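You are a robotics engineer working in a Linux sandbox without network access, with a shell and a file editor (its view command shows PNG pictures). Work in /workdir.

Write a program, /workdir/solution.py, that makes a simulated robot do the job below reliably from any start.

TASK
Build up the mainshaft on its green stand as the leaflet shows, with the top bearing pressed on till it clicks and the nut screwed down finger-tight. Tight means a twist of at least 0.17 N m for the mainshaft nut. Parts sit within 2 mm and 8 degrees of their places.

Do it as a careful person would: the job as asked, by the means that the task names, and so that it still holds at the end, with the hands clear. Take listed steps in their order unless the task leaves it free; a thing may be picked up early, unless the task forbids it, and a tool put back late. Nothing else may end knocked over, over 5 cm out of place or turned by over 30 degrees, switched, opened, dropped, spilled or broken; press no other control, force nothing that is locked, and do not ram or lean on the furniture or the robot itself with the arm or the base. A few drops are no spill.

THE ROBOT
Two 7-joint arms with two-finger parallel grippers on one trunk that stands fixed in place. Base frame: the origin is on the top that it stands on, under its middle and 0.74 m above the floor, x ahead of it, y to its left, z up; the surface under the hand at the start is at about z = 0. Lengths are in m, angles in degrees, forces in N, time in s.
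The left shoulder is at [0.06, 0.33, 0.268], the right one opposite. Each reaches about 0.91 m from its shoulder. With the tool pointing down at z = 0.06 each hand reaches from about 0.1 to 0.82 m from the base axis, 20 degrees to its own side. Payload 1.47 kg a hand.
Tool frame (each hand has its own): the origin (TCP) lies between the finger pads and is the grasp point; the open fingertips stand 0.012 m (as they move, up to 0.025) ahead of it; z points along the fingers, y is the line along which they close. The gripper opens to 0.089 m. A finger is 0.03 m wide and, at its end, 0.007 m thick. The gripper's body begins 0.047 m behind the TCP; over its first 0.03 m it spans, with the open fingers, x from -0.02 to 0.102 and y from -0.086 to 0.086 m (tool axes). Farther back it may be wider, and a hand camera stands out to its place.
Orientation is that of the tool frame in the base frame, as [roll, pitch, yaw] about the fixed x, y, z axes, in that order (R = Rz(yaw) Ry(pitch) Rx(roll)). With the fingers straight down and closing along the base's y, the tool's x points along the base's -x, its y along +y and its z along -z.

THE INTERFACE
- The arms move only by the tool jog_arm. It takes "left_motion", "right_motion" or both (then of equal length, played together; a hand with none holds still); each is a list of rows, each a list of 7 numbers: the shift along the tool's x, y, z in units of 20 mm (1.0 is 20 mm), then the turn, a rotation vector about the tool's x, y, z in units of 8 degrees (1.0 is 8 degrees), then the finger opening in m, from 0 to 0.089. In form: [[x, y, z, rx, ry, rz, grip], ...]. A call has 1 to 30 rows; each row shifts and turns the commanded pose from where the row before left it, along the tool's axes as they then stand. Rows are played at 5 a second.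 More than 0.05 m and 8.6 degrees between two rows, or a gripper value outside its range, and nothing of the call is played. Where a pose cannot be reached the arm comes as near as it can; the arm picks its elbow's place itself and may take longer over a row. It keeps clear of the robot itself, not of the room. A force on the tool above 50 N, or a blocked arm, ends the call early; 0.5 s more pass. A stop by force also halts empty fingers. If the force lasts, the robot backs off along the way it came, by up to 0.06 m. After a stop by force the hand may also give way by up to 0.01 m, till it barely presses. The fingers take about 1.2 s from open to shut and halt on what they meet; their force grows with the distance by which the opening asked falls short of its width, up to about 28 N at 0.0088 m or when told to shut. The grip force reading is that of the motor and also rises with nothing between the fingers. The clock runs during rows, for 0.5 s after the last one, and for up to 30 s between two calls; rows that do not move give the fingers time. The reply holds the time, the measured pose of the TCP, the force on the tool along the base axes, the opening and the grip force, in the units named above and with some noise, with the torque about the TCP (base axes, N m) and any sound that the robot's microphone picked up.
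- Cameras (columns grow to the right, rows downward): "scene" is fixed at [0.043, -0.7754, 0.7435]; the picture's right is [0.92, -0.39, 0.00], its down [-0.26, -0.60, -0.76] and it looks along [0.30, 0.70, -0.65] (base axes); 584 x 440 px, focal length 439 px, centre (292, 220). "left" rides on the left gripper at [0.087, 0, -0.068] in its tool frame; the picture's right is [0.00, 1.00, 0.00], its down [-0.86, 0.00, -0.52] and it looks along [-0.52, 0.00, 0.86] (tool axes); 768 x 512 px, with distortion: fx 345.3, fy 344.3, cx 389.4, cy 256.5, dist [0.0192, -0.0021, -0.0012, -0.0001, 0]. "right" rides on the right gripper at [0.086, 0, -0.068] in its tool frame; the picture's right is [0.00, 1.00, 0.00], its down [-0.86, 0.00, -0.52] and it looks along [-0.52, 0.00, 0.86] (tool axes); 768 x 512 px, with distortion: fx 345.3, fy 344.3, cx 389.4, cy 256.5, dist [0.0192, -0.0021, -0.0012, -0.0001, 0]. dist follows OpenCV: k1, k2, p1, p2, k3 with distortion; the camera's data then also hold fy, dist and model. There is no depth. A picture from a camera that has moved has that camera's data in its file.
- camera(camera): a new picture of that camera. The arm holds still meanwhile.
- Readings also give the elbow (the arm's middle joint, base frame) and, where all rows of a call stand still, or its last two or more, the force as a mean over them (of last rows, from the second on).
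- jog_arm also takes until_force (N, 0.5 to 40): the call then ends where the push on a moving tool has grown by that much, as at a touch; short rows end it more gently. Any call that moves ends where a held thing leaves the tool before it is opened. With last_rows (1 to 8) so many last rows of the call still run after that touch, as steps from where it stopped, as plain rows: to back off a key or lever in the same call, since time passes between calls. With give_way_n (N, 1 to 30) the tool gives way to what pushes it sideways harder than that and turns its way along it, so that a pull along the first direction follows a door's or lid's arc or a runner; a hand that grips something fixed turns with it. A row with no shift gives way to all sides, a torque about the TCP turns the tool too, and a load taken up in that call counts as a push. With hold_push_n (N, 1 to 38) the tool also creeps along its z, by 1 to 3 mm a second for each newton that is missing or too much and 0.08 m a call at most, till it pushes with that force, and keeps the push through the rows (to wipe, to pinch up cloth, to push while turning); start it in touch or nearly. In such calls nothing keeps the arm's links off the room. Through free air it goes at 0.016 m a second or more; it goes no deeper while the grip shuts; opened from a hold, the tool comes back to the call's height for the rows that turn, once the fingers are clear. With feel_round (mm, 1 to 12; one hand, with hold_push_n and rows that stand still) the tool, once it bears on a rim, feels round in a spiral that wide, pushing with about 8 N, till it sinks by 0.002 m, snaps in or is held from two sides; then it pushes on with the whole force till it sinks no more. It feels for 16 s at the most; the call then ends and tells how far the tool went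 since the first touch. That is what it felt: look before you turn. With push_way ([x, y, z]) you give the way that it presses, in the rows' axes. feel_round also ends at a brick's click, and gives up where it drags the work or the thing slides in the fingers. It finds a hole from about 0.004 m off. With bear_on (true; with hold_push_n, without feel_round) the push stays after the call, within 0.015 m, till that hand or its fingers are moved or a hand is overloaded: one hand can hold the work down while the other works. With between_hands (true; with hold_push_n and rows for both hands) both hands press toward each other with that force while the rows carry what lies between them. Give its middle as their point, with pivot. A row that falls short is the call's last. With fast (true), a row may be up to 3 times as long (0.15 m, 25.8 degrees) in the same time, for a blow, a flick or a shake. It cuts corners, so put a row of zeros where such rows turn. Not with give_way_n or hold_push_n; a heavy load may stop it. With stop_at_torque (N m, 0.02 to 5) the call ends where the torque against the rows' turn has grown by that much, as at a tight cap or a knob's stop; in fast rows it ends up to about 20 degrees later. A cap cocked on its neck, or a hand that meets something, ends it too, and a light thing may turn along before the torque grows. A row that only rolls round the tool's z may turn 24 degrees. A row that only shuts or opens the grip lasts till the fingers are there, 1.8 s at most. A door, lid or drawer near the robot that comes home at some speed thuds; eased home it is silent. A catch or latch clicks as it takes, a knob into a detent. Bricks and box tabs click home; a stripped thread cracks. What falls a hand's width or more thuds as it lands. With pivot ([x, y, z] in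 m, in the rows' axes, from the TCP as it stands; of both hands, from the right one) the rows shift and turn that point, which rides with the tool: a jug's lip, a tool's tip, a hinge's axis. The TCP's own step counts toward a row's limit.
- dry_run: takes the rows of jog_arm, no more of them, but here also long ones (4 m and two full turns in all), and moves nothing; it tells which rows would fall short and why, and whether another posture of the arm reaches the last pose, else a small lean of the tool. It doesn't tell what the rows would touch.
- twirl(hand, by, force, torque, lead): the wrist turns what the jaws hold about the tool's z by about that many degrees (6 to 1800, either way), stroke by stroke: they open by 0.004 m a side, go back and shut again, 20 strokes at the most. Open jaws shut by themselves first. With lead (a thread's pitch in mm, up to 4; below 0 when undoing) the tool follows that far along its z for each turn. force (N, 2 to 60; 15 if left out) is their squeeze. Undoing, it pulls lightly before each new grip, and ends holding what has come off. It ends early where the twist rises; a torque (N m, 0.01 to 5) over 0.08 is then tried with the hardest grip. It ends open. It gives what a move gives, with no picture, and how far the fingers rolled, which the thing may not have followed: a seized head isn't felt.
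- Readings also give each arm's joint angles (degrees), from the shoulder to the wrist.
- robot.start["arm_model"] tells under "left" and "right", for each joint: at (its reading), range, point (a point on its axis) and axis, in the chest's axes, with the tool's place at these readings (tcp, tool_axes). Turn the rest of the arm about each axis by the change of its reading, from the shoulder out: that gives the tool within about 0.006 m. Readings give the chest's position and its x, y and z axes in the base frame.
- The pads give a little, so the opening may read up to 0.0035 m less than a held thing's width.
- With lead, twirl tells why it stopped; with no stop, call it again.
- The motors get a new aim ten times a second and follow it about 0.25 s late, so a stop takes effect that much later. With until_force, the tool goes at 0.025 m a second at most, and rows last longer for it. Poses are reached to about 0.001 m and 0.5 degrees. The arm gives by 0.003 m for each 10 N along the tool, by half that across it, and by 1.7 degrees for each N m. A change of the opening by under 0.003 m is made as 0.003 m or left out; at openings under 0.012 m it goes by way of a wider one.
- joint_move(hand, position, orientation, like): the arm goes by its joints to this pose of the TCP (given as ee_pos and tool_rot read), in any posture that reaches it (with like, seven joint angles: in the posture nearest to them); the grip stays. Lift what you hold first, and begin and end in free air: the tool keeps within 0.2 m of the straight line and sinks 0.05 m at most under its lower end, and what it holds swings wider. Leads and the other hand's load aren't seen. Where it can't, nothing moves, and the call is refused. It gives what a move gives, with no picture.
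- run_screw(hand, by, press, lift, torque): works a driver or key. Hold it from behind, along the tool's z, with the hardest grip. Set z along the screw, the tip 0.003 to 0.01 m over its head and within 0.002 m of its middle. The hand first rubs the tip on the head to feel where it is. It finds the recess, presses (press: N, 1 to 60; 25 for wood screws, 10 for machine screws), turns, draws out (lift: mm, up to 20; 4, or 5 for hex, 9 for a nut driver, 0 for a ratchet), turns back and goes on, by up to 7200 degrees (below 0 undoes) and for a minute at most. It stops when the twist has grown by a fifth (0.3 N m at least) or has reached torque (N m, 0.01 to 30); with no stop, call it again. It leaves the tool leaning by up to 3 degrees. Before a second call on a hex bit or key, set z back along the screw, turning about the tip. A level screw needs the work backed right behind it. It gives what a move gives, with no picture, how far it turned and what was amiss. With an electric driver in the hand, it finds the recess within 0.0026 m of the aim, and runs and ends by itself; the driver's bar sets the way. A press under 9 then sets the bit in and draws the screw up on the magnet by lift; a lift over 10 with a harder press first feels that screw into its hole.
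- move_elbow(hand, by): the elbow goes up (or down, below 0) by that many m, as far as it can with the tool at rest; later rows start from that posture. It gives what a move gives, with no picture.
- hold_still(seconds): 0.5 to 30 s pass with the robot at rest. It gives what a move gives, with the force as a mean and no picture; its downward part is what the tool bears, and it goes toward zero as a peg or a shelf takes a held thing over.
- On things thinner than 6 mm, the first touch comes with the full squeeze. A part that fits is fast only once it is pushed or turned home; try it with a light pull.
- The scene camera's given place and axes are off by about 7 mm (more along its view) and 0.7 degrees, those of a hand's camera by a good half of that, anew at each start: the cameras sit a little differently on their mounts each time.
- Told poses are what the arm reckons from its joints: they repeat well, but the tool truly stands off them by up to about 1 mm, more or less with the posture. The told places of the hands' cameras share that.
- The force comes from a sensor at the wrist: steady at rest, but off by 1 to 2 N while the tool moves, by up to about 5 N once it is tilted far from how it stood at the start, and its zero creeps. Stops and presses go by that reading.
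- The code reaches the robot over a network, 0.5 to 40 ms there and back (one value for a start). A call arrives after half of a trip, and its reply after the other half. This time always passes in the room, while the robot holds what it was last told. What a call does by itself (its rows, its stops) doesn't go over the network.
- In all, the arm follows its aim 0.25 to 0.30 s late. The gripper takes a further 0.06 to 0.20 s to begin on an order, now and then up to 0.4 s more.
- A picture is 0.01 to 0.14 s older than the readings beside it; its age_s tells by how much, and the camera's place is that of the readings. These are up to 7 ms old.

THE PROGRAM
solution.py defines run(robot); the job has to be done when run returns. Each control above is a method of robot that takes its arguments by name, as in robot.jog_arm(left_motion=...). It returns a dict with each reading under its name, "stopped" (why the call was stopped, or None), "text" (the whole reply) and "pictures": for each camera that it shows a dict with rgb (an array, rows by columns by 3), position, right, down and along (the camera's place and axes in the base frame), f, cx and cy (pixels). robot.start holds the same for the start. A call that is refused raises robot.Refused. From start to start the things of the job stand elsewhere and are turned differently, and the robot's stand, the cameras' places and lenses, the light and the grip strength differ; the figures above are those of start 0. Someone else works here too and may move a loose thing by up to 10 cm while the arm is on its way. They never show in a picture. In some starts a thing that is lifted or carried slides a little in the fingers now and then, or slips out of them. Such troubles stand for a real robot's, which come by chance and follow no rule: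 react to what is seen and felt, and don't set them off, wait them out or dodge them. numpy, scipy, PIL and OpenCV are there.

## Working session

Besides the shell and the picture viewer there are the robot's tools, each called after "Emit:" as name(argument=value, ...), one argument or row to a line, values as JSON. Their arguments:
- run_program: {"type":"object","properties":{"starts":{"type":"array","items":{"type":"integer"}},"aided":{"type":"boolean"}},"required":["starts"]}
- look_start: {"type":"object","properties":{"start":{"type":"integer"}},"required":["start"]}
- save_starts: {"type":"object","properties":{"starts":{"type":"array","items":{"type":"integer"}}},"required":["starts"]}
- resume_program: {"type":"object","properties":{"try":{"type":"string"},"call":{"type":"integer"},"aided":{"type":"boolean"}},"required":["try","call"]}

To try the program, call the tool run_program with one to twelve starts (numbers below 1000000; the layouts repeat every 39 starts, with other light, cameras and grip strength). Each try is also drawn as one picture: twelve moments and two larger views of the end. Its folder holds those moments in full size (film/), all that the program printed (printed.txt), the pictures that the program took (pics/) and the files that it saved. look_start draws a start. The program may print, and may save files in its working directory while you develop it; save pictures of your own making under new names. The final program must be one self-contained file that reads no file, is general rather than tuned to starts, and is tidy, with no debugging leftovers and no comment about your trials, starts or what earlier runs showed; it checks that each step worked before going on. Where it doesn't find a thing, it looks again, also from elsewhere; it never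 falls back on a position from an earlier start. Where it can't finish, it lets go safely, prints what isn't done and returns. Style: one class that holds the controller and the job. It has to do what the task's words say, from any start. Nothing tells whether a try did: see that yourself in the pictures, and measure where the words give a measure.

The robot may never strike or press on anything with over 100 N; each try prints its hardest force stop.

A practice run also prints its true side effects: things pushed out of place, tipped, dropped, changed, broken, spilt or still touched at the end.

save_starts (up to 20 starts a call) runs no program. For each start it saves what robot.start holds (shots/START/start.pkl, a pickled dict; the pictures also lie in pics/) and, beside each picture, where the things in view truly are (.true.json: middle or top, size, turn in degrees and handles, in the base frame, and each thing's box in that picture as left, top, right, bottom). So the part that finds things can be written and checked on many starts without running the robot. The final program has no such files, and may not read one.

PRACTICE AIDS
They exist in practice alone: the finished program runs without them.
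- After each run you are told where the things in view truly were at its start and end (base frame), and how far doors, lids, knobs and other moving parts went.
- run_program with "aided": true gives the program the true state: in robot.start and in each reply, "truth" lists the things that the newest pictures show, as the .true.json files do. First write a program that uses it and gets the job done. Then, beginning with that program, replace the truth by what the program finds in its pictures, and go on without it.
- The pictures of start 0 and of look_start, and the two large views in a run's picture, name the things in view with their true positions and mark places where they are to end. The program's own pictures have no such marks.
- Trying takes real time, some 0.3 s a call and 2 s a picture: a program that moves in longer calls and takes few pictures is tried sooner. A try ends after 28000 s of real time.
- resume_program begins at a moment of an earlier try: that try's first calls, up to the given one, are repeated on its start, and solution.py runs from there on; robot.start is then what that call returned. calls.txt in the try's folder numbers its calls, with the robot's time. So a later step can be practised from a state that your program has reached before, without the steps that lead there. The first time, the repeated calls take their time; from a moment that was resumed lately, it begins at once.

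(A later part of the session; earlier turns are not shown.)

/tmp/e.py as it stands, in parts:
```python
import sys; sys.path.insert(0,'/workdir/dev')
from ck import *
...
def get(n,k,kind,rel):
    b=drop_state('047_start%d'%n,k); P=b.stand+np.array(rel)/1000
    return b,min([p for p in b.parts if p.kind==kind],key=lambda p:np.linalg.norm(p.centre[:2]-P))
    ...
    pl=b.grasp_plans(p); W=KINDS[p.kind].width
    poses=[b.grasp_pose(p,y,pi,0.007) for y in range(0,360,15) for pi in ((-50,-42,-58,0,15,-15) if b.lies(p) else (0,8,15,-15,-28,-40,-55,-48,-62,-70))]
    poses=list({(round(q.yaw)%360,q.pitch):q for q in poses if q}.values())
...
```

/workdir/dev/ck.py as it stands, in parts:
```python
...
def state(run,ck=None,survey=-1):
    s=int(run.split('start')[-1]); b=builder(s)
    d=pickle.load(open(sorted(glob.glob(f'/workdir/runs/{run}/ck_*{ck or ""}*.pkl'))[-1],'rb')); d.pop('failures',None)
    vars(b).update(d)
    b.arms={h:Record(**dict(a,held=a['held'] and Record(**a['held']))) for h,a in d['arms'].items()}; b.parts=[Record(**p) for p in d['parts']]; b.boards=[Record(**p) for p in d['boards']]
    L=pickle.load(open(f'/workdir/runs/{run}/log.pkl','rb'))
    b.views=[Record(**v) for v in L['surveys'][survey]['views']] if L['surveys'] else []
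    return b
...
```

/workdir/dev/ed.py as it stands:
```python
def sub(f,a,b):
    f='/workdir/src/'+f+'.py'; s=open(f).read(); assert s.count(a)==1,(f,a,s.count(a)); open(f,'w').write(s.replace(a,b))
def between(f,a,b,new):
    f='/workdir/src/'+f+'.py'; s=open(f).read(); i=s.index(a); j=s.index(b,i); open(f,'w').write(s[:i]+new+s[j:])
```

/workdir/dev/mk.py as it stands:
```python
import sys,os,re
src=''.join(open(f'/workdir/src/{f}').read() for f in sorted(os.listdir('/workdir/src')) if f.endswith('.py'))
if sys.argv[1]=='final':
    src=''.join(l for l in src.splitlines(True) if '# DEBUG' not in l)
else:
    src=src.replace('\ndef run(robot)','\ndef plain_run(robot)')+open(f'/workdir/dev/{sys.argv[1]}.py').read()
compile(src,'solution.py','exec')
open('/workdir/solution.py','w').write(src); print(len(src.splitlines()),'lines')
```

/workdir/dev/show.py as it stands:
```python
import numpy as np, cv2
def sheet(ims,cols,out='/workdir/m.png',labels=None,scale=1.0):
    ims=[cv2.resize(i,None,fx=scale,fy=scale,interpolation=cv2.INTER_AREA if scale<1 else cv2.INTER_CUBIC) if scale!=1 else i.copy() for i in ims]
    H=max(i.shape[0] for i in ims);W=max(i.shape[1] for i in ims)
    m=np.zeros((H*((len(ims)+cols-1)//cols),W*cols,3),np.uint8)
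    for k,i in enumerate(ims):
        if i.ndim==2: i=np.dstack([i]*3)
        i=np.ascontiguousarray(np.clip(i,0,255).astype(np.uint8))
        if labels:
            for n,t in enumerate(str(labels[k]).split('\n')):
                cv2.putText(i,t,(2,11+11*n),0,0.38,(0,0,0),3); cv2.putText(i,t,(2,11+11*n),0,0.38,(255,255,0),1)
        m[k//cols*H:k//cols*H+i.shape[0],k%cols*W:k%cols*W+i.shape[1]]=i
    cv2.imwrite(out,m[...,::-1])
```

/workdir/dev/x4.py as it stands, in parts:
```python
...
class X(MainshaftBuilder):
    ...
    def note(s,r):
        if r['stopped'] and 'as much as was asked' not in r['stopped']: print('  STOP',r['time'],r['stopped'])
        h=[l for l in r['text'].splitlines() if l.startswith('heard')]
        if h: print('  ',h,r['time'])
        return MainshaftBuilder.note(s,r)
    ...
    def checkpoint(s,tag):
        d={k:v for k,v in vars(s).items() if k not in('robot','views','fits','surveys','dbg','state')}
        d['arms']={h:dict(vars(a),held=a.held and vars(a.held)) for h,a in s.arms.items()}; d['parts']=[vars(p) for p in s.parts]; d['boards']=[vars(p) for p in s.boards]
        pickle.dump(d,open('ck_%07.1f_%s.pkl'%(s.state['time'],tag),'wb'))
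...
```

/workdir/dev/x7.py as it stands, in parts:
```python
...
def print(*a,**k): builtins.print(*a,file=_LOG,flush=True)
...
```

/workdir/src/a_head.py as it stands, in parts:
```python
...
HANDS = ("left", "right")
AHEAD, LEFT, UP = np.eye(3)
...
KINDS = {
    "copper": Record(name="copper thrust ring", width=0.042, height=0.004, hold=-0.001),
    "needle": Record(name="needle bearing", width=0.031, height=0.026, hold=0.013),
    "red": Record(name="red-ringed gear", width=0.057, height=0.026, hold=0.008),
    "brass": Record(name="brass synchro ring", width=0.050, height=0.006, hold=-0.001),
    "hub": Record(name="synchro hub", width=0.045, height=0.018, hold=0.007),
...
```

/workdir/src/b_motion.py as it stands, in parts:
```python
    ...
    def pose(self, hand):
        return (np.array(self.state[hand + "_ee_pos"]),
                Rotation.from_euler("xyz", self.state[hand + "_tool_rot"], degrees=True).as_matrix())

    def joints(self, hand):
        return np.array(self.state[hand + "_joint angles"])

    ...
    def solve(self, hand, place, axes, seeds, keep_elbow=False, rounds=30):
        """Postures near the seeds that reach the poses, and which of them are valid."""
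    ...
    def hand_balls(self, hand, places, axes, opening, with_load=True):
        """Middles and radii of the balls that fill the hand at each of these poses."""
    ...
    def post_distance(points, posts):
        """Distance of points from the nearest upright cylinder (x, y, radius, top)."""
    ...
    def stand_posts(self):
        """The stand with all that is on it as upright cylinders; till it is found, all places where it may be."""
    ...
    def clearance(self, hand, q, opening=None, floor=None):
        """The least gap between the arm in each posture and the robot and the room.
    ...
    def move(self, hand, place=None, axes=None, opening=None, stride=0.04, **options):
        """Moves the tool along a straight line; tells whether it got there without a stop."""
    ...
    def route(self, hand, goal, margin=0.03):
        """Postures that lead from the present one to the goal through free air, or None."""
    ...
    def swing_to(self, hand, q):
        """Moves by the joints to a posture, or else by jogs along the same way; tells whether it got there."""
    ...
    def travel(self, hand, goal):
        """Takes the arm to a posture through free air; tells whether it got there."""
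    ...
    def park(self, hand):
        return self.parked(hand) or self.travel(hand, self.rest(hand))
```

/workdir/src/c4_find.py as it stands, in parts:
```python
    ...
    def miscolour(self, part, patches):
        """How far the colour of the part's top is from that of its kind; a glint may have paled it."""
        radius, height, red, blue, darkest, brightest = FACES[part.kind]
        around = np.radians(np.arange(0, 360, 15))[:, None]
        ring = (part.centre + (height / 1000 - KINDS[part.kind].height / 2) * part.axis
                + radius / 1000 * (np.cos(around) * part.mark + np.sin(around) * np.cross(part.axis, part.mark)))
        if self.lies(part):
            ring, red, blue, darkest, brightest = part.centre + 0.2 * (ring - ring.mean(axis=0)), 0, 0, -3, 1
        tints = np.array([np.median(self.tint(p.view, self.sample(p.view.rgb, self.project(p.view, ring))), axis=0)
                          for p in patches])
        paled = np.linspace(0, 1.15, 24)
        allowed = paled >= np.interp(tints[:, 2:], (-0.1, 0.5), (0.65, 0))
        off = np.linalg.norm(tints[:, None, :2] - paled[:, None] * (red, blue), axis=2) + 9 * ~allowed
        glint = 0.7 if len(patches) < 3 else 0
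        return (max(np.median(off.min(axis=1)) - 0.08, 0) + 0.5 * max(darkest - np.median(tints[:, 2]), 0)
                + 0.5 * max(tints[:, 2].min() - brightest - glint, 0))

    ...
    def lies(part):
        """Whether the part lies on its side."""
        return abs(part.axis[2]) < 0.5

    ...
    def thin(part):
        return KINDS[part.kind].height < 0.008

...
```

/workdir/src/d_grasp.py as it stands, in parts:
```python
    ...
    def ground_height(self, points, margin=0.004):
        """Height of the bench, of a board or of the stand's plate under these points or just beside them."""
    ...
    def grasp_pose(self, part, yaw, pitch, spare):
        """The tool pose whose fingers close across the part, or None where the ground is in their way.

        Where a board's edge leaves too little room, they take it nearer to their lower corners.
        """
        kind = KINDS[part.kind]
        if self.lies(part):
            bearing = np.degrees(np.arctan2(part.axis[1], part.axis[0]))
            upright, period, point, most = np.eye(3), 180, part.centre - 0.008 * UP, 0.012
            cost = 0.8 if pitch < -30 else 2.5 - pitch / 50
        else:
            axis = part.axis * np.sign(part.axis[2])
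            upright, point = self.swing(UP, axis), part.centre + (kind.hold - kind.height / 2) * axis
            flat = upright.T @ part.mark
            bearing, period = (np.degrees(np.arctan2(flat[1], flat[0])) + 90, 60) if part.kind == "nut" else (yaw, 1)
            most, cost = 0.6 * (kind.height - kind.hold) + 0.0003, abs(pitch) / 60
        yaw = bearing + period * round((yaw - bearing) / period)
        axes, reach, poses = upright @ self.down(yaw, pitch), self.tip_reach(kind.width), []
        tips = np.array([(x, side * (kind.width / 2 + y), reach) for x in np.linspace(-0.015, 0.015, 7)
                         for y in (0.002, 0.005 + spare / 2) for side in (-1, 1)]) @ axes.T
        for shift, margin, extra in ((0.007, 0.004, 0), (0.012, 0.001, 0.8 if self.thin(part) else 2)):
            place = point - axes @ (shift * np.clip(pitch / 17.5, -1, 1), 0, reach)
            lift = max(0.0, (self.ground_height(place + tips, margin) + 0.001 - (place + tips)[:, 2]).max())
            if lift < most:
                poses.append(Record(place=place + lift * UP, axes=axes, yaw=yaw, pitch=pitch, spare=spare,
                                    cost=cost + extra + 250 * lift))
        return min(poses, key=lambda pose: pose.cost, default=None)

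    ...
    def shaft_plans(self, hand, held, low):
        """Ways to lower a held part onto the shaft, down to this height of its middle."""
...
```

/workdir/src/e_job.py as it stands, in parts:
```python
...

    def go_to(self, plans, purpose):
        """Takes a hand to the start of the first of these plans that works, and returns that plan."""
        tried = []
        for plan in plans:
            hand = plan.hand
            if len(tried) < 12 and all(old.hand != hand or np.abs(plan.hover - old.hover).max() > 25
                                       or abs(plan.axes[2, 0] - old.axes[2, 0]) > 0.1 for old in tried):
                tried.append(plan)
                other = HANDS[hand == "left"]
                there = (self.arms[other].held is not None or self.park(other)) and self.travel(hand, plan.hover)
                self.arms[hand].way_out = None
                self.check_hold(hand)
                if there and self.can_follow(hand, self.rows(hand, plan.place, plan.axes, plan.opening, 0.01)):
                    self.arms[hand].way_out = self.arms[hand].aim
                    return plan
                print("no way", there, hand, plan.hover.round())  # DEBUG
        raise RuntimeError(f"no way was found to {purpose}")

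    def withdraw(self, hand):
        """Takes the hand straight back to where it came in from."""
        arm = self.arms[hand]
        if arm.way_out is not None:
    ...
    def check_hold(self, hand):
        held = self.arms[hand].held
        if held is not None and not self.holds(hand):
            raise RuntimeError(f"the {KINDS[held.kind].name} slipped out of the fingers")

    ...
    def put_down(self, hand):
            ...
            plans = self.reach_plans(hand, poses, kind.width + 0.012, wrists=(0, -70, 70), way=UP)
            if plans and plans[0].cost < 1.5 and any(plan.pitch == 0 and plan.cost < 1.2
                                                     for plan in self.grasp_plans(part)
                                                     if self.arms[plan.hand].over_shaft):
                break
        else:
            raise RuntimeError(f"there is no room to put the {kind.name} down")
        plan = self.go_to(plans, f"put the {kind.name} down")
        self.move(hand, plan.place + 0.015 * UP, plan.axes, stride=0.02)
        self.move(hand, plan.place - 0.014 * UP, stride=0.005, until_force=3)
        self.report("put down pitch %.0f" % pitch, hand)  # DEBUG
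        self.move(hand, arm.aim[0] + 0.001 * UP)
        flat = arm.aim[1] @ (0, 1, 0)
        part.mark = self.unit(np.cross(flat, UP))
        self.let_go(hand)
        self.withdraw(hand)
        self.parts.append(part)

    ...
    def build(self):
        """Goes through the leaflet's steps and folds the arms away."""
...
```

View /workdir/m.png

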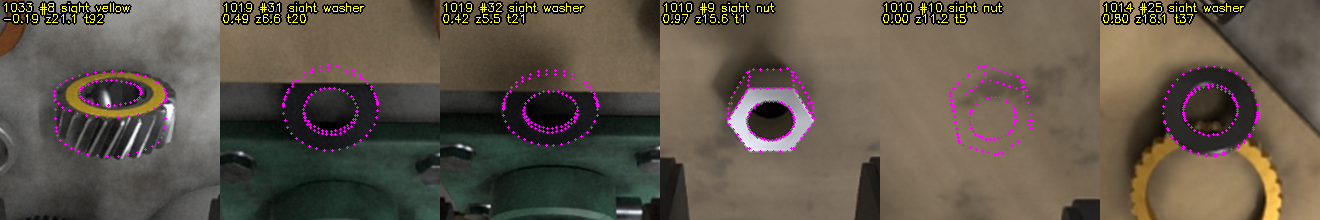

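```bash
cd /workdir/dev; cat > /tmp/p6.py <<'EOF'
import sys; sys.path.insert(0,'/workdir/dev')
from ed import *
sub('c4_find','''            ring, red, blue, darkest, brightest = part.centre + 0.2 * (ring - ring.mean(axis=0)), 0, 0, -3, 1
''','''            ring, darkest, brightest = part.centre + 0.2 * (ring - ring.mean(axis=0)), -3, 1
''')
sub('c4_find','''        allowed = paled >= np.interp(tints[:, 2:], (-0.1, 0.5), (0.65, 0))
''','''        allowed = self.lies(part) | (paled >= np.interp(tints[:, 2:], (-0.1, 0.5), (0.65, 0)))
''')
sub('e_job','''        self.move(hand, plan.place + 0.015 * UP, plan.axes, stride=0.02)
        self.move(hand, plan.place - 0.014 * UP, stride=0.005, until_force=3)''','''        self.move(hand, plan.place + 0.015 * UP, plan.axes, stride=0.02)
        self.move(hand, plan.place - 0.014 * UP, stride=0.002, until_force=3)''')
sub('e_job','''    def go_to(self, plans, purpose):''','''    def way_in(self, plan):
        """The posture at which a plan is entered: its start, or one farther back where that is close by the stand."""
        hand, backs = plan.hand, plan.back + np.arange(0, 0.16, 0.03)
        places, axes = plan.place + backs[:, None] * plan.way, np.tile(plan.axes, (len(backs), 1, 1))
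        balls, radii = self.hand_balls(hand, places, axes, self.arms[hand].opening)
        room = np.minimum((self.post_distance(balls, self.stand_posts()) - radii).min(axis=1), 0.02)
        q, valid = self.solve(hand, places, axes, np.tile(plan.hover, (len(backs), 1)))
        best = np.argmax(room - np.cumsum(~valid | (self.clearance(hand, q, plan.opening) < 0.003)))
        return q[best] if best else plan.hover

    def go_to(self, plans, purpose):''')
sub('e_job','''                other = HANDS[hand == "left"]
                there = (self.arms[other].held is not None or self.park(other)) and self.travel(hand, plan.hover)
''','''                other, entry = HANDS[hand == "left"], self.way_in(plan)
                there = (self.arms[other].held is not None or self.park(other)) and self.travel(hand, entry)
''')
sub('e_job','''                    self.arms[hand].way_out = self.arms[hand].aim
                    return plan
''','''                    self.arms[hand].way_out = self.arms[hand].aim
                    if entry is not plan.hover:
                        print("far entry", entry.round())  # DEBUG
                        opening = plan.opening if self.arms[hand].held is None else None
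                        self.move(hand, opening=opening)
                        self.move(hand, plan.place + plan.back * plan.way, plan.axes, stride=0.02)
                    return plan
''')
EOF
python /tmp/p6.py; sed -i "s/^C=\[.*/C=[(1001,0,'yellow',(-104.9,219.2)),(1001,2,'washer',(-165,-2.8)),(1010,2,'washer',(-144,-311)),(1023,0,'washer',(-92,-55)),(1023,1,'nut',(28,56.8)),(1028,0,'needle',(-234.7,-334)),(1033,2,'washer',(-21.9,88))]/; s/047_start/048_start/; s/-48,-62,-70))/-48,-62,-70,25,35))/" /tmp/e.py; python /tmp/e.py; grep -h -B8 "no way was found to the" ../runs/048*/log.txt | grep -E "^no way|RESULT.*no way|^plan" | cut -c1-130
```

```text
(1001, 0, 'yellow') [127. 266.   8.] [0. 0. 1.] plans 373 [('left', 165, 35, 0.018, 3.7)] poses 288 {'bodyF': 131, 'bodyB': 73, 'free': 55, 'partsF': 12, 'bodyF+partsF': 3, 'partsB': 3, 'bodyB+partsF': 3, 'standB': 8}
(1001, 2, 'washer') [66. 46.  2.] [0. 0. 1.] plans 0 [] poses 24 {'bodyF': 15, 'bodyB': 9}
(1010, 2, 'washer') [ 136. -312.    2.] [0. 0. 1.] plans 0 [] poses 24 {'bodyB': 14, 'bodyF': 10}
(1023, 0, 'washer') [ 139. -407.    2.] [0. 0. 1.] plans 0 [] poses 20 {'free': 11, 'bodyF': 1, 'standB': 2, 'standB+bodyF': 1, 'bodyB': 5}
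(1023, 1, 'nut') [ 258. -294.   13.] [-0.01  0.69  0.73] plans 6 [('right', 300, -40, 0.007, 6.0)] poses 48 {'groundF': 13, 'partsF+groundF': 6, 'partsF': 2, 'partsB+groundF': 2, 'partsB+groundB': 9, 'bodyB+partsB+groundB': 2, 'partsF+groundB': 5, 'standB+bodyB': 3, 'standB': 1, 'free': 1, 'standF': 4}
(1028, 0, 'needle') [  46. -234.   16.] [-0.9   0.43 -0.02] plans 28 [('right', 154, -58, 0.018, 4.6)] poses 12 {'bodyF': 7, 'free': 5}
(1033, 2, 'washer') [207.  37.  17.] [-0.02 -0.41  0.91] plans 161 [('right', 270, 35, 0.018, 2.0)] poses 283 {'standB+partsF': 122, 'standF+partsF': 29, 'standF+partsF+groundF': 3, 'standF+bodyB+partsF': 6, 'standF+bodyB+partsB+groundB': 4, 'partsF': 32, 'standF+partsB': 1, 'standF+partsB+groundB': 7, 'standB': 22, 'standB+partsB': 2, 'standB+partsB+groundB': 8, 'free': 10, 'standB+partsF+groundB': 7, 'standB+bodyB+partsF': 4, 'bodyB+partsF': 2, 'bodyB+partsF+groundF': 1, 'standF': 6, 'standF+bodyB+partsF+groundF': 7, 'standF+partsB+groundF': 3, 'standF+bodyB+partsB': 1, 'standB+partsF+groundF': 2, 'standF+groundF': 4}
no way True left [ 26. -28.  -1. 166.   6.  77.   7.]
no way True left [  52.  -23.  -29.  162.   -2.   78. -165.]
no way True right [71. 35. -2. 93. 41. 63. 61.]
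no way True right [  68.   37.   -2.   92.   45.   67. -123.]
no way True left [ 81. -41. -49. 164. -19.  82.  28.]
no way True right [48. 36. 32. 96.  8. 53. 84.]
no way True right [112.  56. -65.  90.  80.  93.  48.]
no way True right [  43.   41.   31.   94.   24.   58. -111.]
RESULT 1001 0 yellow rel [-104.9  219.2    9. ] tilt 0: FAILED RuntimeError('no way was found to the yellow-ringed gear')
no way True left [  7. -33. -27. 165.  -4.  79.  20.]
no way True left [-42. -32.  26. 164.  17.  82.  -2.]
no way True right [49. 52. 31. 71. 12. 65. 79.]
no way True right [ 86.  53. -32.  67.  60.  83.  60.]
no way True left [   8.  -24.  -28.  161.   -1.   80. -164.]
no way True left [ -7. -23.  28. 160.   2.  80. 165.]
no way True left [  41.  -30.  -52.  159.  -13.   82. -157.]
no way True right [ 99.  65. -63.  66.  85.  98.  56.]
RESULT 1001 2 washer rel [-164.9   -2.8    2. ] tilt 0: FAILED RuntimeError('no way was found to the lock washer')
plan right 285 0 0.018 0.09 [ 48. -31.   0. 164.   0.  47. -57.]
RESULT 1010 2 washer rel [-144.2 -310.9    2. ] tilt 0: FAILED RuntimeError('no way was found to the lock washer')
plan right 150 0 0.018 0.33 [ -7. -13.  -0. 152.   0.  40.  23.]
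RESULT 1023 0 washer rel [-92.  -55.2   2. ] tilt 180: FAILED RuntimeError('no way was found to the lock washer')
plan right 150 0 0.018 0.01 [-32. -15.  -0. 152.   0.  42.  -2.]
plan right 299.8491760157612 -40 0.007 6.0 [ 15. -24.   0. 158.  -2.  66. -96.]
RESULT 1023 1 nut rel [28.  56.8 13. ] tilt 135: FAILED RuntimeError('no way was found to the mainshaft nut')
plan right 135 0 0.018 0.01 [-46. -21.  -0. 157.   0.  44.  -1.]
no way False left [ 95.  22.   2. 110. -21.  45. -94.]
no way False left [ 95.  22.   2. 110. -21.  45.  86.]
RESULT 1028 0 needle rel [-234.7 -334.1   16. ] tilt 90: FAILED RuntimeError('no way was found to the needle bearing')
plan right 285 25 0.018 1.59 [102.  -8. -31. 145. -18.  41. -18.]
plan left 135 0 0.018 0.05 [ 63. -27.  -0. 162.   0.  45.  18.]
RESULT 1033 2 washer rel [-21.9  88.   14. ] tilt 24: FAILED RuntimeError('no way was found to the lock washer')
```

View /workdir/m.png

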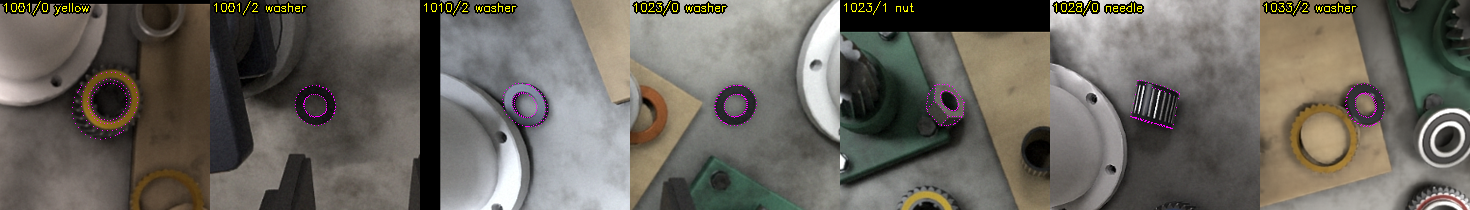

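```bash
cd /workdir/dev; cat > /tmp/p7.py <<'EOF'
import sys; sys.path.insert(0,'/workdir/dev')
from ed import *
sub('d_grasp','''        for shift, margin, extra in ((0.007, 0.004, 0), (0.012, 0.001, 0.8 if self.thin(part) else 2)):
            place = point - axes @ (shift * np.clip(pitch / 17.5, -1, 1), 0, reach)
            lift = max(0.0, (self.ground_height(place + tips, margin) + 0.001 - (place + tips)[:, 2]).max())
            if lift < most:
''','''        for shift, margin, gap, extra in ((np.clip(pitch * 0.0004, -0.007, 0.007), 0.004, 0.001, 0),
                                          (0.012 * np.sign(pitch), 0.001, 0.0003, 1.2 if self.thin(part) else 2)):
            place = point - axes @ (shift, 0, reach)
            lift = max(0.0, (self.ground_height(place + tips, margin) + gap - (place + tips)[:, 2]).max())
            if lift < most:
''')
EOF
python /tmp/p7.py; python /tmp/e.py | cut -c1-150; sed -n '/def grasp_pose/,/def reach_plans/p' ../src/d_grasp.py
```

```text
(1001, 0, 'yellow') [127. 266.   8.] [0. 0. 1.] plans 381 [('left', 165, 35, 0.018, 3.7)] poses 288 {'bodyF': 131, 'bodyB': 73, 'free': 55, 'partsF': 
(1001, 2, 'washer') [66. 46.  2.] [0. 0. 1.] plans 21 [('right', 225, 25, 0.018, 7.4)] poses 120 {'bodyF': 75, 'bodyB': 44, 'standB+bodyF': 1}
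(1010, 2, 'washer') [ 136. -312.    2.] [0. 0. 1.] plans 0 [] poses 120 {'bodyB': 51, 'bodyF': 69}
(1023, 0, 'washer') [ 139. -407.    2.] [0. 0. 1.] plans 8 [('right', 150, 25, 0.018, 5.9)] poses 96 {'free': 40, 'bodyF': 10, 'partsB': 4, 'bodyB': 2
(1023, 1, 'nut') [ 258. -294.   13.] [-0.01  0.69  0.73] plans 16 [('right', 240, 0, 0.007, 5.7)] poses 60 {'groundF': 13, 'partsF+groundF': 12, 'free
(1028, 0, 'needle') [  46. -234.   16.] [-0.9   0.43 -0.02] plans 28 [('right', 154, -58, 0.018, 4.6)] poses 12 {'bodyF': 7, 'free': 5}
(1033, 2, 'washer') [207.  37.  17.] [-0.02 -0.41  0.91] plans 120 [('right', 270, 35, 0.018, 2.0)] poses 288 {'standB+partsF': 123, 'standF+partsF': 
    def grasp_pose(self, part, yaw, pitch, spare):
        """The tool pose whose fingers close across the part, or None where the ground is in their way.

        Where a board's edge leaves too little room, they take it nearer to their lower corners.
        """
        kind = KINDS[part.kind]
        if self.lies(part):
            bearing = np.degrees(np.arctan2(part.axis[1], part.axis[0]))
            upright, period, point, most = np.eye(3), 180, part.centre - 0.008 * UP, 0.012
            cost = 0.8 if pitch < -30 else 2.5 - pitch / 50
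        else:
            axis = part.axis * np.sign(part.axis[2])
            upright, point = self.swing(UP, axis), part.centre + (kind.hold - kind.height / 2) * axis
            flat = upright.T @ part.mark
            bearing, period = (np.degrees(np.arctan2(flat[1], flat[0])) + 90, 60) if part.kind == "nut" else (yaw, 1)
            most, cost = 0.6 * (kind.height - kind.hold) + 0.0003, abs(pitch) / 60
        yaw = bearing + period * round((yaw - bearing) / period)
        axes, reach, poses = upright @ self.down(yaw, pitch), self.tip_reach(kind.width), []
        tips = np.array([(x, side * (kind.width / 2 + y), reach) for x in np.linspace(-0.015, 0.015, 7)
                         for y in (0.002, 0.005 + spare / 2) for side in (-1, 1)]) @ axes.T
        for shift, margin, gap, extra in ((np.clip(pitch * 0.0004, -0.007, 0.007), 0.004, 0.001, 0),
                                          (0.012 * np.sign(pitch), 0.001, 0.0003, 1.2 if self.thin(part) else 2)):
            place = point - axes @ (shift, 0, reach)
            lift = max(0.0, (self.ground_height(place + tips, margin) + gap - (place + tips)[:, 2]).max())
            if lift < most:
                poses.append(Record(place=place + lift * UP, axes=axes, yaw=yaw, pitch=pitch, spare=spare,
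                                    cost=cost + extra + 250 * lift))
        return min(poses, key=lambda pose: pose.cost, default=None)

    def reach_plans(self, hand, poses, opening, part=None, swivels=(0,), wrists=(0,), back=0.08, ahead=0.003,
```

```bash
cd /workdir; cat > dev/x8_tail.py <<'EOF'

import os
class D(X):
    def hang_over_shaft(s,h,seat):
        arm=s.arms[h]; k=arm.held.kind
        chance={'nut':.75,'washer':.7,'bearing':.5,'needle':.3,'spacer':.3}.get(k,.15)
        if k not in s.dropped and arm.over_shaft and s.rng.random()<chance:
            plans=s.shaft_plans(h,arm.held,0.19); s.park(HANDS[h=='left'])
            way=s.route(h,plans[0].hover) if plans else None
            if way:
                pts=[s.joints(h)]+way; u=s.rng.uniform(0.05,1)*len(way); i=int(u)
                for q in pts[1:i+1]+[pts[i]+(u-i)*(pts[i+1]-pts[i])]: s.swing_to(h,q)
                s.move(h,opening=KINDS[k].width+0.012); s.note(s.robot.hold_still(seconds=1.0)); s.dropped.append(k); arm.way_out=None
                print('DROPPED',k,(s.pose(h)[0]-np.r_[s.stand,0])*1000)
                s.check_hold(h)
        s.dropped.append(k)
        return X.hang_over_shaft(s,h,seat)
    def study(s):
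        t=time.time(); X.study(s); print('  study %.0fs'%(time.time()-t))
        s.surveys[-1].update(parts=[dict(vars(p)) for p in s.parts],boards=[vars(p) for p in s.boards],refuted=list(s.refuted),time=s.state['time'])
        pickle.dump(s.surveys[-1],open('sv%d.pkl'%(len(s.surveys)-1),'wb')); s.surveys[-1]=None
def run(robot):
    x=D(robot); x.fits=[]; x.surveys=[]; x.dropped=[]; x.rng=np.random.default_rng(int(os.getcwd().split('start')[-1])); t0=time.time()
    try: x.build()
    finally:
        print('real',round(time.time()-t0),'sim',x.state['time'],'needed',x.needed)
        pickle.dump(dict(fits=x.fits,surveys=[]),open('log.pkl','wb'))
        builtins.print('needed',x.needed)
EOF
sed -i "s/if k not in('robot','views','fits','surveys','dbg','state')}/if k not in('robot','views','fits','surveys','dbg','state','first_look')}/" dev/x4.py; cat dev/x4.py dev/x8_tail.py > dev/x8.py; python dev/mk.py x8; df -h /workdir | tail -1; du -sh runs
```

```text
1914 lines
/dev/vda        252G   16G   66G  20% /
15G	runs
```

Emit:
run_program(
  starts=[1101,1106,1111,1116,1121,1126],
  aided=true,
)

```text
start 1101: the program ran to its end; ended at 1833 s after 1239 calls; force stops 0; side effects: none; picture: runs/051_start1101/film.png
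truly, at the start (base frame, m): copper thrust ring middle [0.19, -0.47, 0.019], turned -90.0 degrees; needle bearing middle [0.318, -0.24, 0.022], turned -85.0 degrees; red-ringed gear middle [0.36, -0.145, 0.022], turned -68.0 degrees; brass synchro ring middle [0.19, -0.23, 0.02], turned -57.0 degrees; synchro hub middle [0.186, -0.73, 0.009], turned 0.0 degrees; grooved shift sleeve middle [0.0, -0.195, 0.012], turned -107.0 degrees; brass synchro ring middle [0.275, -0.555, 0.02], turned -24.0 degrees; needle bearing middle [0.386, -0.628, 0.022], turned -82.0 degrees; blue-ringed gear middle [0.277, -0.455, 0.022], turned 1.0 degrees; yellow-ringed gear middle [0.327, -0.349, 0.009], turned 92.0 degrees; distance sleeve middle [0.191, -0.025, 0.015], turned -137.0 degrees; green-ringed gear middle [0.4, -0.373, 0.008], turned -174.0 degrees; black lock washer middle [0.275, -0.06, 0.019], turned 53.0 degrees; mainshaft bearing middle [0.068, -0.711, 0.007], turned -100.0 degrees; mainshaft nut middle [0.458, -0.076, 0.007], turned -72.0 degrees; flange nut middle [0.24, 0.174, 0.082], turned -90.0 degrees
truly, at the end (base frame, m): red-ringed gear middle [0.23, -0.35, 0.071], turned -98.0 degrees; brass synchro ring middle [0.229, -0.349, 0.105], turned -108.0 degrees; grooved shift sleeve middle [0.23, -0.35, 0.093], turned 142.0 degrees; brass synchro ring middle [0.23, -0.35, 0.081], turned 23.0 degrees; blue-ringed gear middle [0.229, -0.349, 0.115], turned -27.0 degrees; yellow-ringed gear middle [0.23, -0.35, 0.137], turned 92.0 degrees; distance sleeve middle [0.231, -0.35, 0.151], turned -122.0 degrees; green-ringed gear middle [0.23, -0.35, 0.165], turned -91.0 degrees; black lock washer middle [0.231, -0.35, 0.189], turned -43.0 degrees; mainshaft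 bearing middle [0.23, -0.35, 0.18], turned 45.0 degrees; mainshaft nut middle [0.23, -0.35, 0.197], turned -118.0 degrees; right gear board middle [0.275, -0.555, 0.009], turned -90.0 degrees; oil pump leaflet middle [0.569, 0.23, 0.133], turned -90.0 degrees
needed []

start 1106: the program ran to its end; ended at 1554 s after 1137 calls; force stops 0; side effects: none; picture: runs/051_start1106/film.png
truly, at the start (base frame, m): copper thrust ring middle [0.252, -0.009, 0.019], turned -88.0 degrees; red-ringed gear middle [0.395, 0.268, 0.022], turned 125.0 degrees; brass synchro ring middle [0.232, 0.229, 0.02], turned -58.0 degrees; synchro hub middle [0.109, 0.116, 0.009], turned -163.0 degrees; grooved shift sleeve middle [0.369, 0.142, 0.012], turned 55.0 degrees; brass synchro ring middle [0.34, -0.091, 0.02], turned -22.0 degrees; needle bearing middle [0.173, -0.097, 0.013], turned 41.0 degrees; blue-ringed gear middle [0.149, -0.24, 0.013], turned -85.0 degrees; yellow-ringed gear middle [0.216, 0.334, 0.018], turned -27.0 degrees; distance sleeve middle [0.441, 0.388, 0.015], turned 104.0 degrees; green-ringed gear middle [0.432, -0.219, 0.014], turned -9.0 degrees; black lock washer middle [0.321, 0.397, 0.019], turned 52.0 degrees; mainshaft bearing middle [0.428, -0.009, 0.016], turned 63.0 degrees; mainshaft nut middle [0.453, 0.096, 0.007], turned -120.0 degrees; flange nut middle [0.29, 0.624, 0.082], turned -90.0 degrees; pump gear middle [0.26, 0.51, 0.036], turned -90.0 degrees
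truly, at the end (base frame, m): red-ringed gear middle [0.28, 0.1, 0.071], turned 96.0 degrees; brass synchro ring middle [0.281, 0.1, 0.105], turned -68.0 degrees; grooved shift sleeve middle [0.28, 0.1, 0.093], turned 31.0 degrees; brass synchro ring middle [0.28, 0.101, 0.081], turned -10.0 degrees; blue-ringed gear middle [0.281, 0.1, 0.115], turned -60.0 degrees; yellow-ringed gear middle [0.28, 0.1, 0.137], turned -87.0 degrees; distance sleeve middle [0.28, 0.1, 0.151], turned 20.0 degrees; black lock washer middle [0.309, 0.137, 0.015], turned 17.0 degrees; mainshaft bearing middle [0.28, 0.1, 0.18], turned 93.0 degrees; mainshaft nut middle [0.453, 0.096, 0.007], turned -120.0 degrees; flange nut middle [0.29, 0.624, 0.082], turned -90.0 degrees; flange nut middle [0.29, 0.736, 0.082], turned -90.0 degrees; pump cover middle [0.29, 0.68, 0.069], turned -90.0 degrees; brass wear plate middle [0.29, 0.68, 0.055], turned -90.0 degrees; pump gear middle [0.26, 0.51, 0.036], turned -90.0 degrees; wooden gear block middle [0.26, 0.51, 0.013], turned -90.0 degrees
needed ['washer', 'nut']

start 1111: the program ran to its end; ended at 1695 s after 1162 calls; force stops 0; side effects: pump leaflet was pushed out of place; picture: runs/051_start1111/film.png
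truly, at the start (base frame, m): copper thrust ring middle [0.19, -0.17, 0.019], turned -90.0 degrees; needle bearing middle [0.313, 0.181, 0.022], turned 160.0 degrees; red-ringed gear middle [0.101, 0.006, 0.013], turned 127.0 degrees; brass synchro ring middle [0.194, 0.07, 0.02], turned -59.0 degrees; synchro hub middle [0.342, -0.386, 0.016], turned -144.0 degrees; grooved shift sleeve middle [0.356, 0.026, 0.021], turned -82.0 degrees; brass synchro ring middle [0.275, -0.255, 0.02], turned -24.0 degrees; needle bearing middle [0.401, -0.114, 0.013], turned 137.0 degrees; blue-ringed gear middle [0.078, -0.212, 0.013], turned 177.0 degrees; yellow-ringed gear middle [0.1, 0.14, 0.009], turned 163.0 degrees; distance sleeve middle [0.13, -0.072, 0.006], turned -82.0 degrees; green-ringed gear middle [0.409, -0.297, 0.014], turned 8.0 degrees; black lock washer middle [0.284, 0.238, 0.019], turned 51.0 degrees; mainshaft bearing middle [0.24, -0.445, 0.007], turned 43.0 degrees; mainshaft nut middle [0.348, -0.058, 0.007], turned -130.0 degrees; mainshaft leaflet middle [0.56, -0.05, 0.133], turned -93.0 degrees
truly, at the end (base frame, m): copper thrust ring middle [0.23, -0.05, 0.056], turned -80.0 degrees; red-ringed gear middle [0.229, -0.05, 0.071], turned 106.0 degrees; brass synchro ring middle [0.23, -0.05, 0.105], turned -89.0 degrees; grooved shift sleeve middle [0.229, -0.049, 0.093], turned -63.0 degrees; blue-ringed gear middle [0.23, -0.05, 0.115], turned 107.0 degrees; yellow-ringed gear middle [0.23, -0.05, 0.137], turned 87.0 degrees; distance sleeve middle [0.23, -0.049, 0.151], turned -45.0 degrees; green-ringed gear middle [0.23, -0.05, 0.165], turned 89.0 degrees; black lock washer middle [0.23, -0.05, 0.189], turned 46.0 degrees; mainshaft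 bearing middle [0.23, -0.05, 0.18], turned -167.0 degrees; mainshaft nut middle [0.23, -0.05, 0.197], turned -162.0 degrees; pump cover middle [0.24, 0.53, 0.069], turned -90.0 degrees; brass wear plate middle [0.24, 0.53, 0.055], turned -90.0 degrees; flange nut middle [0.24, 0.474, 0.082], turned -90.0 degrees; pump gear middle [0.21, 0.36, 0.036], turned -90.0 degrees
needed []

start 1116: the program ran to its end; ended at 1267 s after 897 calls; force stops 0; side effects: none; picture: runs/051_start1116/film.png
truly, at the start (base frame, m): copper thrust ring middle [0.244, -0.061, 0.019], turned -89.0 degrees; needle bearing middle [0.38, 0.077, 0.013], turned 111.0 degrees; red-ringed gear middle [0.438, 0.199, 0.022], turned 100.0 degrees; brass synchro ring middle [0.24, 0.17, 0.02], turned -57.0 degrees; synchro hub middle [0.149, 0.089, 0.009], turned 28.0 degrees; grooved shift sleeve middle [0.325, 0.17, 0.021], turned -35.0 degrees; brass synchro ring middle [0.33, -0.146, 0.02], turned -23.0 degrees; needle bearing middle [0.316, -0.283, 0.018], turned -109.0 degrees; blue-ringed gear middle [0.147, -0.034, 0.013], turned 87.0 degrees; yellow-ringed gear middle [0.413, 0.339, 0.018], turned -6.0 degrees; distance sleeve middle [0.231, 0.25, 0.015], turned -171.0 degrees; green-ringed gear middle [0.378, -0.258, 0.017], turned -28.0 degrees; black lock washer middle [0.325, 0.34, 0.019], turned 53.0 degrees; mainshaft bearing middle [0.332, -0.05, 0.016], turned 11.0 degrees; mainshaft nut middle [0.093, 0.21, 0.007], turned 176.0 degrees; mainshaft leaflet middle [0.597, -0.013, 0.133], turned -87.0 degrees
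truly, at the end (base frame, m): red-ringed gear middle [0.281, 0.049, 0.071], turned 75.0 degrees; grooved shift sleeve middle [0.28, 0.05, 0.093], turned -46.0 degrees; brass synchro ring middle [0.28, 0.05, 0.105], turned 7.0 degrees; blue-ringed gear middle [0.28, 0.05, 0.115], turned 26.0 degrees; yellow-ringed gear middle [0.28, 0.05, 0.137], turned -30.0 degrees; distance sleeve middle [0.28, 0.05, 0.151], turned 160.0 degrees; green-ringed gear middle [0.28, 0.05, 0.165], turned 34.0 degrees; black lock washer middle [0.28, 0.051, 0.189], turned -66.0 degrees; mainshaft bearing middle [0.28, 0.05, 0.18], turned 12.0 degrees; mainshaft nut middle [0.28, 0.05, 0.197], turned -100.0 degrees; pump gear middle [0.26, 0.46, 0.036], turned -90.0 degrees; wooden gear block middle [0.26, 0.46, 0.013], turned -90.0 degrees
needed []

start 1121: the program ran to its end; ended at 2473 s after 1640 calls; force stops 0; side effects: none; picture: runs/051_start1121/film.png
truly, at the start (base frame, m): red-ringed gear middle [0.433, 0.382, 0.022], turned -61.0 degrees; brass synchro ring middle [0.24, 0.22, 0.02], turned -57.0 degrees; synchro hub middle [0.197, -0.252, 0.018], turned 155.0 degrees; grooved shift sleeve middle [0.431, 0.047, 0.012], turned 132.0 degrees; brass synchro ring middle [0.23, -0.149, 0.02], turned -25.0 degrees; needle bearing middle [0.353, 0.054, 0.013], turned 154.0 degrees; blue-ringed gear middle [0.308, -0.239, 0.022], turned 178.0 degrees; yellow-ringed gear middle [0.391, 0.255, 0.018], turned -122.0 degrees; distance sleeve middle [0.196, 0.401, 0.014], turned 139.0 degrees; green-ringed gear middle [0.462, 0.14, 0.008], turned 82.0 degrees; black lock washer middle [0.325, 0.39, 0.019], turned 53.0 degrees; mainshaft nut middle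 [0.166, 0.153, 0.007], turned -151.0 degrees; red scrap tin middle [0.39, 0.515, 0.018], turned -90.0 degrees; pump gear middle [0.26, 0.51, 0.036], turned -90.0 degrees; mainshaft leaflet middle [0.612, 0.076, 0.133], turned -94.0 degrees; left gear board middle [0.325, 0.305, 0.009], turned -90.0 degrees
truly, at the end (base frame, m): red-ringed gear middle [0.279, 0.1, 0.071], turned -163.0 degrees; grooved shift sleeve middle [0.28, 0.099, 0.093], turned 104.0 degrees; brass synchro ring middle [0.28, 0.1, 0.105], turned -16.0 degrees; blue-ringed gear middle [0.28, 0.1, 0.115], turned -134.0 degrees; yellow-ringed gear middle [0.28, 0.1, 0.137], turned 30.0 degrees; distance sleeve middle [0.28, 0.1, 0.151], turned -156.0 degrees; green-ringed gear middle [0.28, 0.1, 0.165], turned 92.0 degrees; black lock washer middle [0.281, 0.099, 0.189], turned 33.0 degrees; mainshaft bearing middle [0.28, 0.1, 0.18], turned 112.0 degrees; pump gear middle [0.26, 0.51, 0.036], turned -90.0 degrees; wooden gear block middle [0.26, 0.51, 0.013], turned -90.0 degrees
needed ['nut']

start 1126: the program ran to its end; ended at 299 s after 230 calls; force stops 1, the hardest at 51 N; side effects: none; picture: runs/051_start1126/film.png
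truly, at the start (base frame, m): copper thrust ring middle [0.264, -0.536, 0.019], turned -93.0 degrees; needle bearing middle [0.316, -0.317, 0.022], turned 75.0 degrees; red-ringed gear middle [0.41, -0.377, 0.013], turned 156.0 degrees; brass synchro ring middle [0.24, -0.28, 0.02], turned -57.0 degrees; synchro hub middle [0.173, -0.457, 0.009], turned -177.0 degrees; grooved shift sleeve middle [0.256, -0.153, 0.021], turned 87.0 degrees; brass synchro ring middle [0.345, -0.625, 0.02], turned -27.0 degrees; needle bearing middle [0.227, -0.636, 0.022], turned 86.0 degrees; blue-ringed gear middle [0.437, -0.705, 0.022], turned -164.0 degrees; yellow-ringed gear middle [0.082, -0.093, 0.009], turned 22.0 degrees; distance sleeve middle [0.458, -0.186, 0.012], turned 133.0 degrees; green-ringed gear middle [0.454, -0.457, 0.008], turned -127.0 degrees; black lock washer middle [0.325, -0.11, 0.019], turned 53.0 degrees; mainshaft bearing middle [0.052, -0.626, 0.007], turned -19.0 degrees; mainshaft nut middle [0.372, -0.277, 0.016], turned -169.0 degrees; flange nut middle [0.29, 0.124, 0.082], turned -90.0 degrees
truly, at the end (base frame, m): copper thrust ring middle [0.264, -0.536, 0.019], turned -93.0 degrees; needle bearing middle [0.316, -0.317, 0.022], turned 75.0 degrees; red-ringed gear middle [0.41, -0.377, 0.013], turned 156.0 degrees; brass synchro ring middle [0.24, -0.28, 0.02], turned -57.0 degrees; synchro hub middle [0.173, -0.457, 0.009], turned -177.0 degrees; grooved shift sleeve middle [0.256, -0.153, 0.021], turned 87.0 degrees; brass synchro ring middle [0.345, -0.625, 0.02], turned -27.0 degrees; needle bearing middle [0.227, -0.636, 0.022], turned 86.0 degrees; blue-ringed gear middle [0.437, -0.705, 0.022], turned -164.0 degrees;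 yellow-ringed gear middle [0.082, -0.093, 0.009], turned 22.0 degrees; distance sleeve middle [0.458, -0.186, 0.012], turned 133.0 degrees; green-ringed gear middle [0.454, -0.457, 0.008], turned -127.0 degrees; black lock washer middle [0.325, -0.11, 0.019], turned 53.0 degrees; mainshaft bearing middle [0.052, -0.626, 0.007], turned -19.0 degrees; mainshaft nut middle [0.372, -0.277, 0.016], turned -169.0 degrees; right gear board middle [0.345, -0.625, 0.009], turned -93.0 degrees
needed ['copper', 'needle', 'red', 'brass', 'hub', 'shift', 'brass', 'needle', 'blue', 'yellow', 'spacer', 'green', 'bearing', 'washer', 'nut']
```

```bash
cd /workdir; cp dev/final_v1.py solution.py; cut -c1-220 runs/051_start1126/log.txt | head -70
```

```text
== copper 0.0
tip left [284.1 144.2 196.9] [np.float64(0.12), np.float64(0.13), np.float64(0.12), np.float64(0.12)]
Mishap: the shaft's tip was not found.
== copper 43.5
tip left [283.6 142.  197.9] [np.float64(0.1), np.float64(0.1), np.float64(0.1), np.float64(0.1)]
Mishap: the shaft's tip was not found.
== copper 81.8
tip left [283.6 125.9 198. ] [np.float64(0.12), np.float64(0.12), np.float64(0.12), np.float64(0.1)]
Mishap: the shaft's tip was not found.
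== copper 126.2
tip left [284.  141.7 197.8] [np.float64(0.1), np.float64(0.1), np.float64(0.1), np.float64(0.1)]
Mishap: the shaft's tip was not found.
== copper 167.4
tip left [283.7 125.6 199.2] [np.float64(0.14), np.float64(0.1), np.float64(0.1), np.float64(0.1)]
Mishap: the shaft's tip was not found.
== copper 210.5
tip left [286.4 144.2 197.7] [np.float64(0.09), np.float64(0.09), np.float64(0.09), np.float64(0.1)]
Mishap: the shaft's tip was not found.
== copper 251.3
tip left [284.  141.  198.1] [np.float64(0.1), np.float64(0.1), np.float64(0.1), np.float64(0.1)]
Mishap: the shaft's tip was not found.
  STOP 299.0 stopped (left hand): the force on the tool passed its limit at 51 N (the readings are from after the stop); the commanded pose is now the measured one
off posture left [-39.4 -11.    0.7 118.   -5.7  82.3 119.8] [-100.  -25.    0.  135.    0.   70.   90.]
Not done: copper thrust ring, needle bearing, red-ringed gear, brass synchro ring, synchro hub, shift sleeve, brass synchro ring, needle bearing, blue-ringed gear, yellow-ringed gear, distance sleeve, green-ringed gear, 
real 339 sim 299.0 needed ['copper', 'needle', 'red', 'brass', 'hub', 'shift', 'brass', 'needle', 'blue', 'yellow', 'spacer', 'green', 'bearing', 'washer', 'nut']
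```

```bash
cd /workdir; for s in 1101 1106 1111 1116 1121; do echo "--- $s"; grep -E "DROPPED|Mishap|far entry|study|Not done|put down|take off|did not hold|real|no way|refused" runs/051_start$s/log.txt | cut -c1-110 | uniq -c | sed 's/^ *1 //' ; done | head -170
```

```text
--- 1101
  study 16s
DROPPED needle [ 45.8 -29.6 283.8]
Mishap: the needle bearing slipped out of the fingers.
  study 44s
take off right [-0.7 -0.  -0.7] -0.8 0.75 [ 23. -18.   1. 137. -18. 111. -20.]
take off right [-0.6 -0.1 -0.8] -0.8 1.68 [ 49. -39.   3. 154. -31. 108. -38.]
take off right [-0.8 -0.  -0.6] -0.66 1.45 [ 33. -43.   2. 151. -25. 104. -40.]
take off right [-0.9  0.  -0.5] -0.73 1.69 [ -3. -18.   0. 134.  -2. 111.  -3.]
The grip on the synchro hub did not hold.
Mishap: the synchro hub is not where it was seen.
  study 40s
no way False left [  97.   15.    1.  121.   -8.   39. -135.]
take off right [-0.8  0.  -0.6] -0.66 1.2 [ 11. -27.   1. 138. -12. 108. -18.]
  put down pitch -0 r 348.4 -508.7 36.5 TOUCH F [-0.5, 0.0, 0.5] 0.01 w 0.0396 27.9 
  put down pitch 48 r 332.4 -166.1 43.3 TOUCH F [-0.9, 0.1, 0.5] 0.04 w 0.0308 27.4 
Mishap: the mainshaft bearing slipped out of the fingers.
  study 20s
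DROPPED washer [ 60.4 262.2 140.7]
Mishap: the lock washer slipped out of the fingers.
  study 11s
DROPPED nut [219.9 210.8 165.2]
Mishap: the mainshaft nut slipped out of the fingers.
  study 6s
real 2191 sim 1832.9 needed []
--- 1106
  study 23s
refused left [ 58.7  16.   12.8 140.7 -33.8 -17.   15.4] [ 47. -11.   6. 136.  -4.  52. -68.]
  put down pitch -40 l 140.1 -38.4 36.6 TOUCH F [1.1, 0.7, -2.2] 0.1 w 0.0521 28.2 
take off left [-0.7  0.  -0.7] -0.66 0.97 [ 66.  -7.   1. 121. -25.  99. -35.]
  put down pitch 41 l 127.5 -26.1 38.6 TOUCH F [0.4, 0.5, -1.8] 0.03 w 0.0509 27.4 
DROPPED washer [ 28.9  34.  266.7]
Mishap: the lock washer slipped out of the fingers.
  study 17s
far entry [ 33. -46. -12. 167.  16.  48.  69.]
Mishap: no way was found to the lock washer.
  study 11s
far entry [ -7. -25.  24. 154.  40.  62.  33.]
Mishap: the lock washer is not where it was seen.
  study 13s
Mishap: the lock washer is not where it was seen.
  study 12s
Mishap: the lock washer is not where it was seen.
  study 11s
Mishap: the lock washer was not found.
  study 12s
far entry [ -6. -26.  24. 155.  40.  60.  33.]
Mishap: the lock washer is not where it was seen.
Not done: lock washer, mainshaft nut.
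real 1809 sim 1554.3 needed ['washer', 'nut']
--- 1111
  study 27s
take off right [-0.8  0.  -0.5] -0.66 1.76 [ 49.   3.  -0. 109.  13. 107.  18.]
DROPPED yellow [-111.2   87.   243.5]
Mishap: the yellow-ringed gear slipped out of the fingers.
  study 9s
DROPPED spacer [-31.9   4.6 289.1]
Mishap: the distance sleeve slipped out of the fingers.
  study 11s
DROPPED bearing [  90.1 -268.5  182.1]
Mishap: the mainshaft bearing slipped out of the fingers.
  study 7s
DROPPED nut [ 23.   -1.3 284.3]
Mishap: the mainshaft nut slipped out of the fingers.
  study 12s
Mishap: the mainshaft nut is not where it was seen.
  study 12s
Mishap: no way was found to the mainshaft nut.
  study 12s
  put down pitch -91 l 331.4 -173.2 34.5 TOUCH F [0.0, 3.2, 0.1] 0.18 w 0.0276 27.9 
real 1971 sim 1695.0 needed []
--- 1116
  study 16s
DROPPED washer [ 27.4  61.3 262.2]
Mishap: the lock washer slipped out of the fingers.
  study 10s
DROPPED nut [-140.2  139.4  139.9]
Mishap: the mainshaft nut slipped out of the fingers.
  study 7s
real 1352 sim 1267.3 needed []
--- 1121
  study 27s
Mishap: the copper thrust ring slipped out of the fingers.
  study 26s
DROPPED copper [-66.6 -54.7 279.9]
Mishap: the copper thrust ring slipped out of the fingers.
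  study 39s
no way False right [  88.   12.    4.  126.  -17.   31. -134.]
The grip on the red-ringed gear did not hold.
take off left [-0.8  0.  -0.5] -0.66 1.7 [ 36.   2.  -0. 110.  14. 106.  20.]
Mishap: the shift sleeve does not sit well in the fingers.
  put down pitch 58 l 297.4 300.0 55.3 TOUCH F [-0.5, -0.6, -0.9] -0.04 w 0.0641 28.0 
  study 39s
DROPPED yellow [ 24.1  15.8 287.7]
Mishap: the yellow-ringed gear slipped out of the fingers.
  study 20s
The grip on the distance sleeve did not hold.
Mishap: the distance sleeve slipped out of the fingers.
  study 10s
Mishap: the distance sleeve slipped out of the fingers.
  study 8s
DROPPED washer [ 75.7 177.2 187.2]
Mishap: the lock washer slipped out of the fingers.
  study 8s
DROPPED nut [ -8.2  -4.7 287.1]
Mishap: the mainshaft nut slipped out of the fingers.
  study 13s
no way True right [  56.   18.   34.  127. -160.   14.  151.]
no way True right [  18.   41.   70.  133. -139.   28.  108.]
Mishap: no way was found to the mainshaft nut.
  study 13s
Mishap: no way was found to the mainshaft nut.
  study 15s
Mishap: the mainshaft nut is not where it was seen.
  study 14s
Mishap: no way was found to the mainshaft nut.
  study 12s
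no way False right [  18.   41.   70.  133. -140.   27.  107.]
no way True right [  56.   18.   34.  127. -162.   13.  153.]
Mishap: no way was found to the mainshaft nut.
  study 12s
Mishap: the mainshaft nut is not where it was seen.
Not done: mainshaft nut.
real 2888 sim 2472.9 needed ['nut']
```

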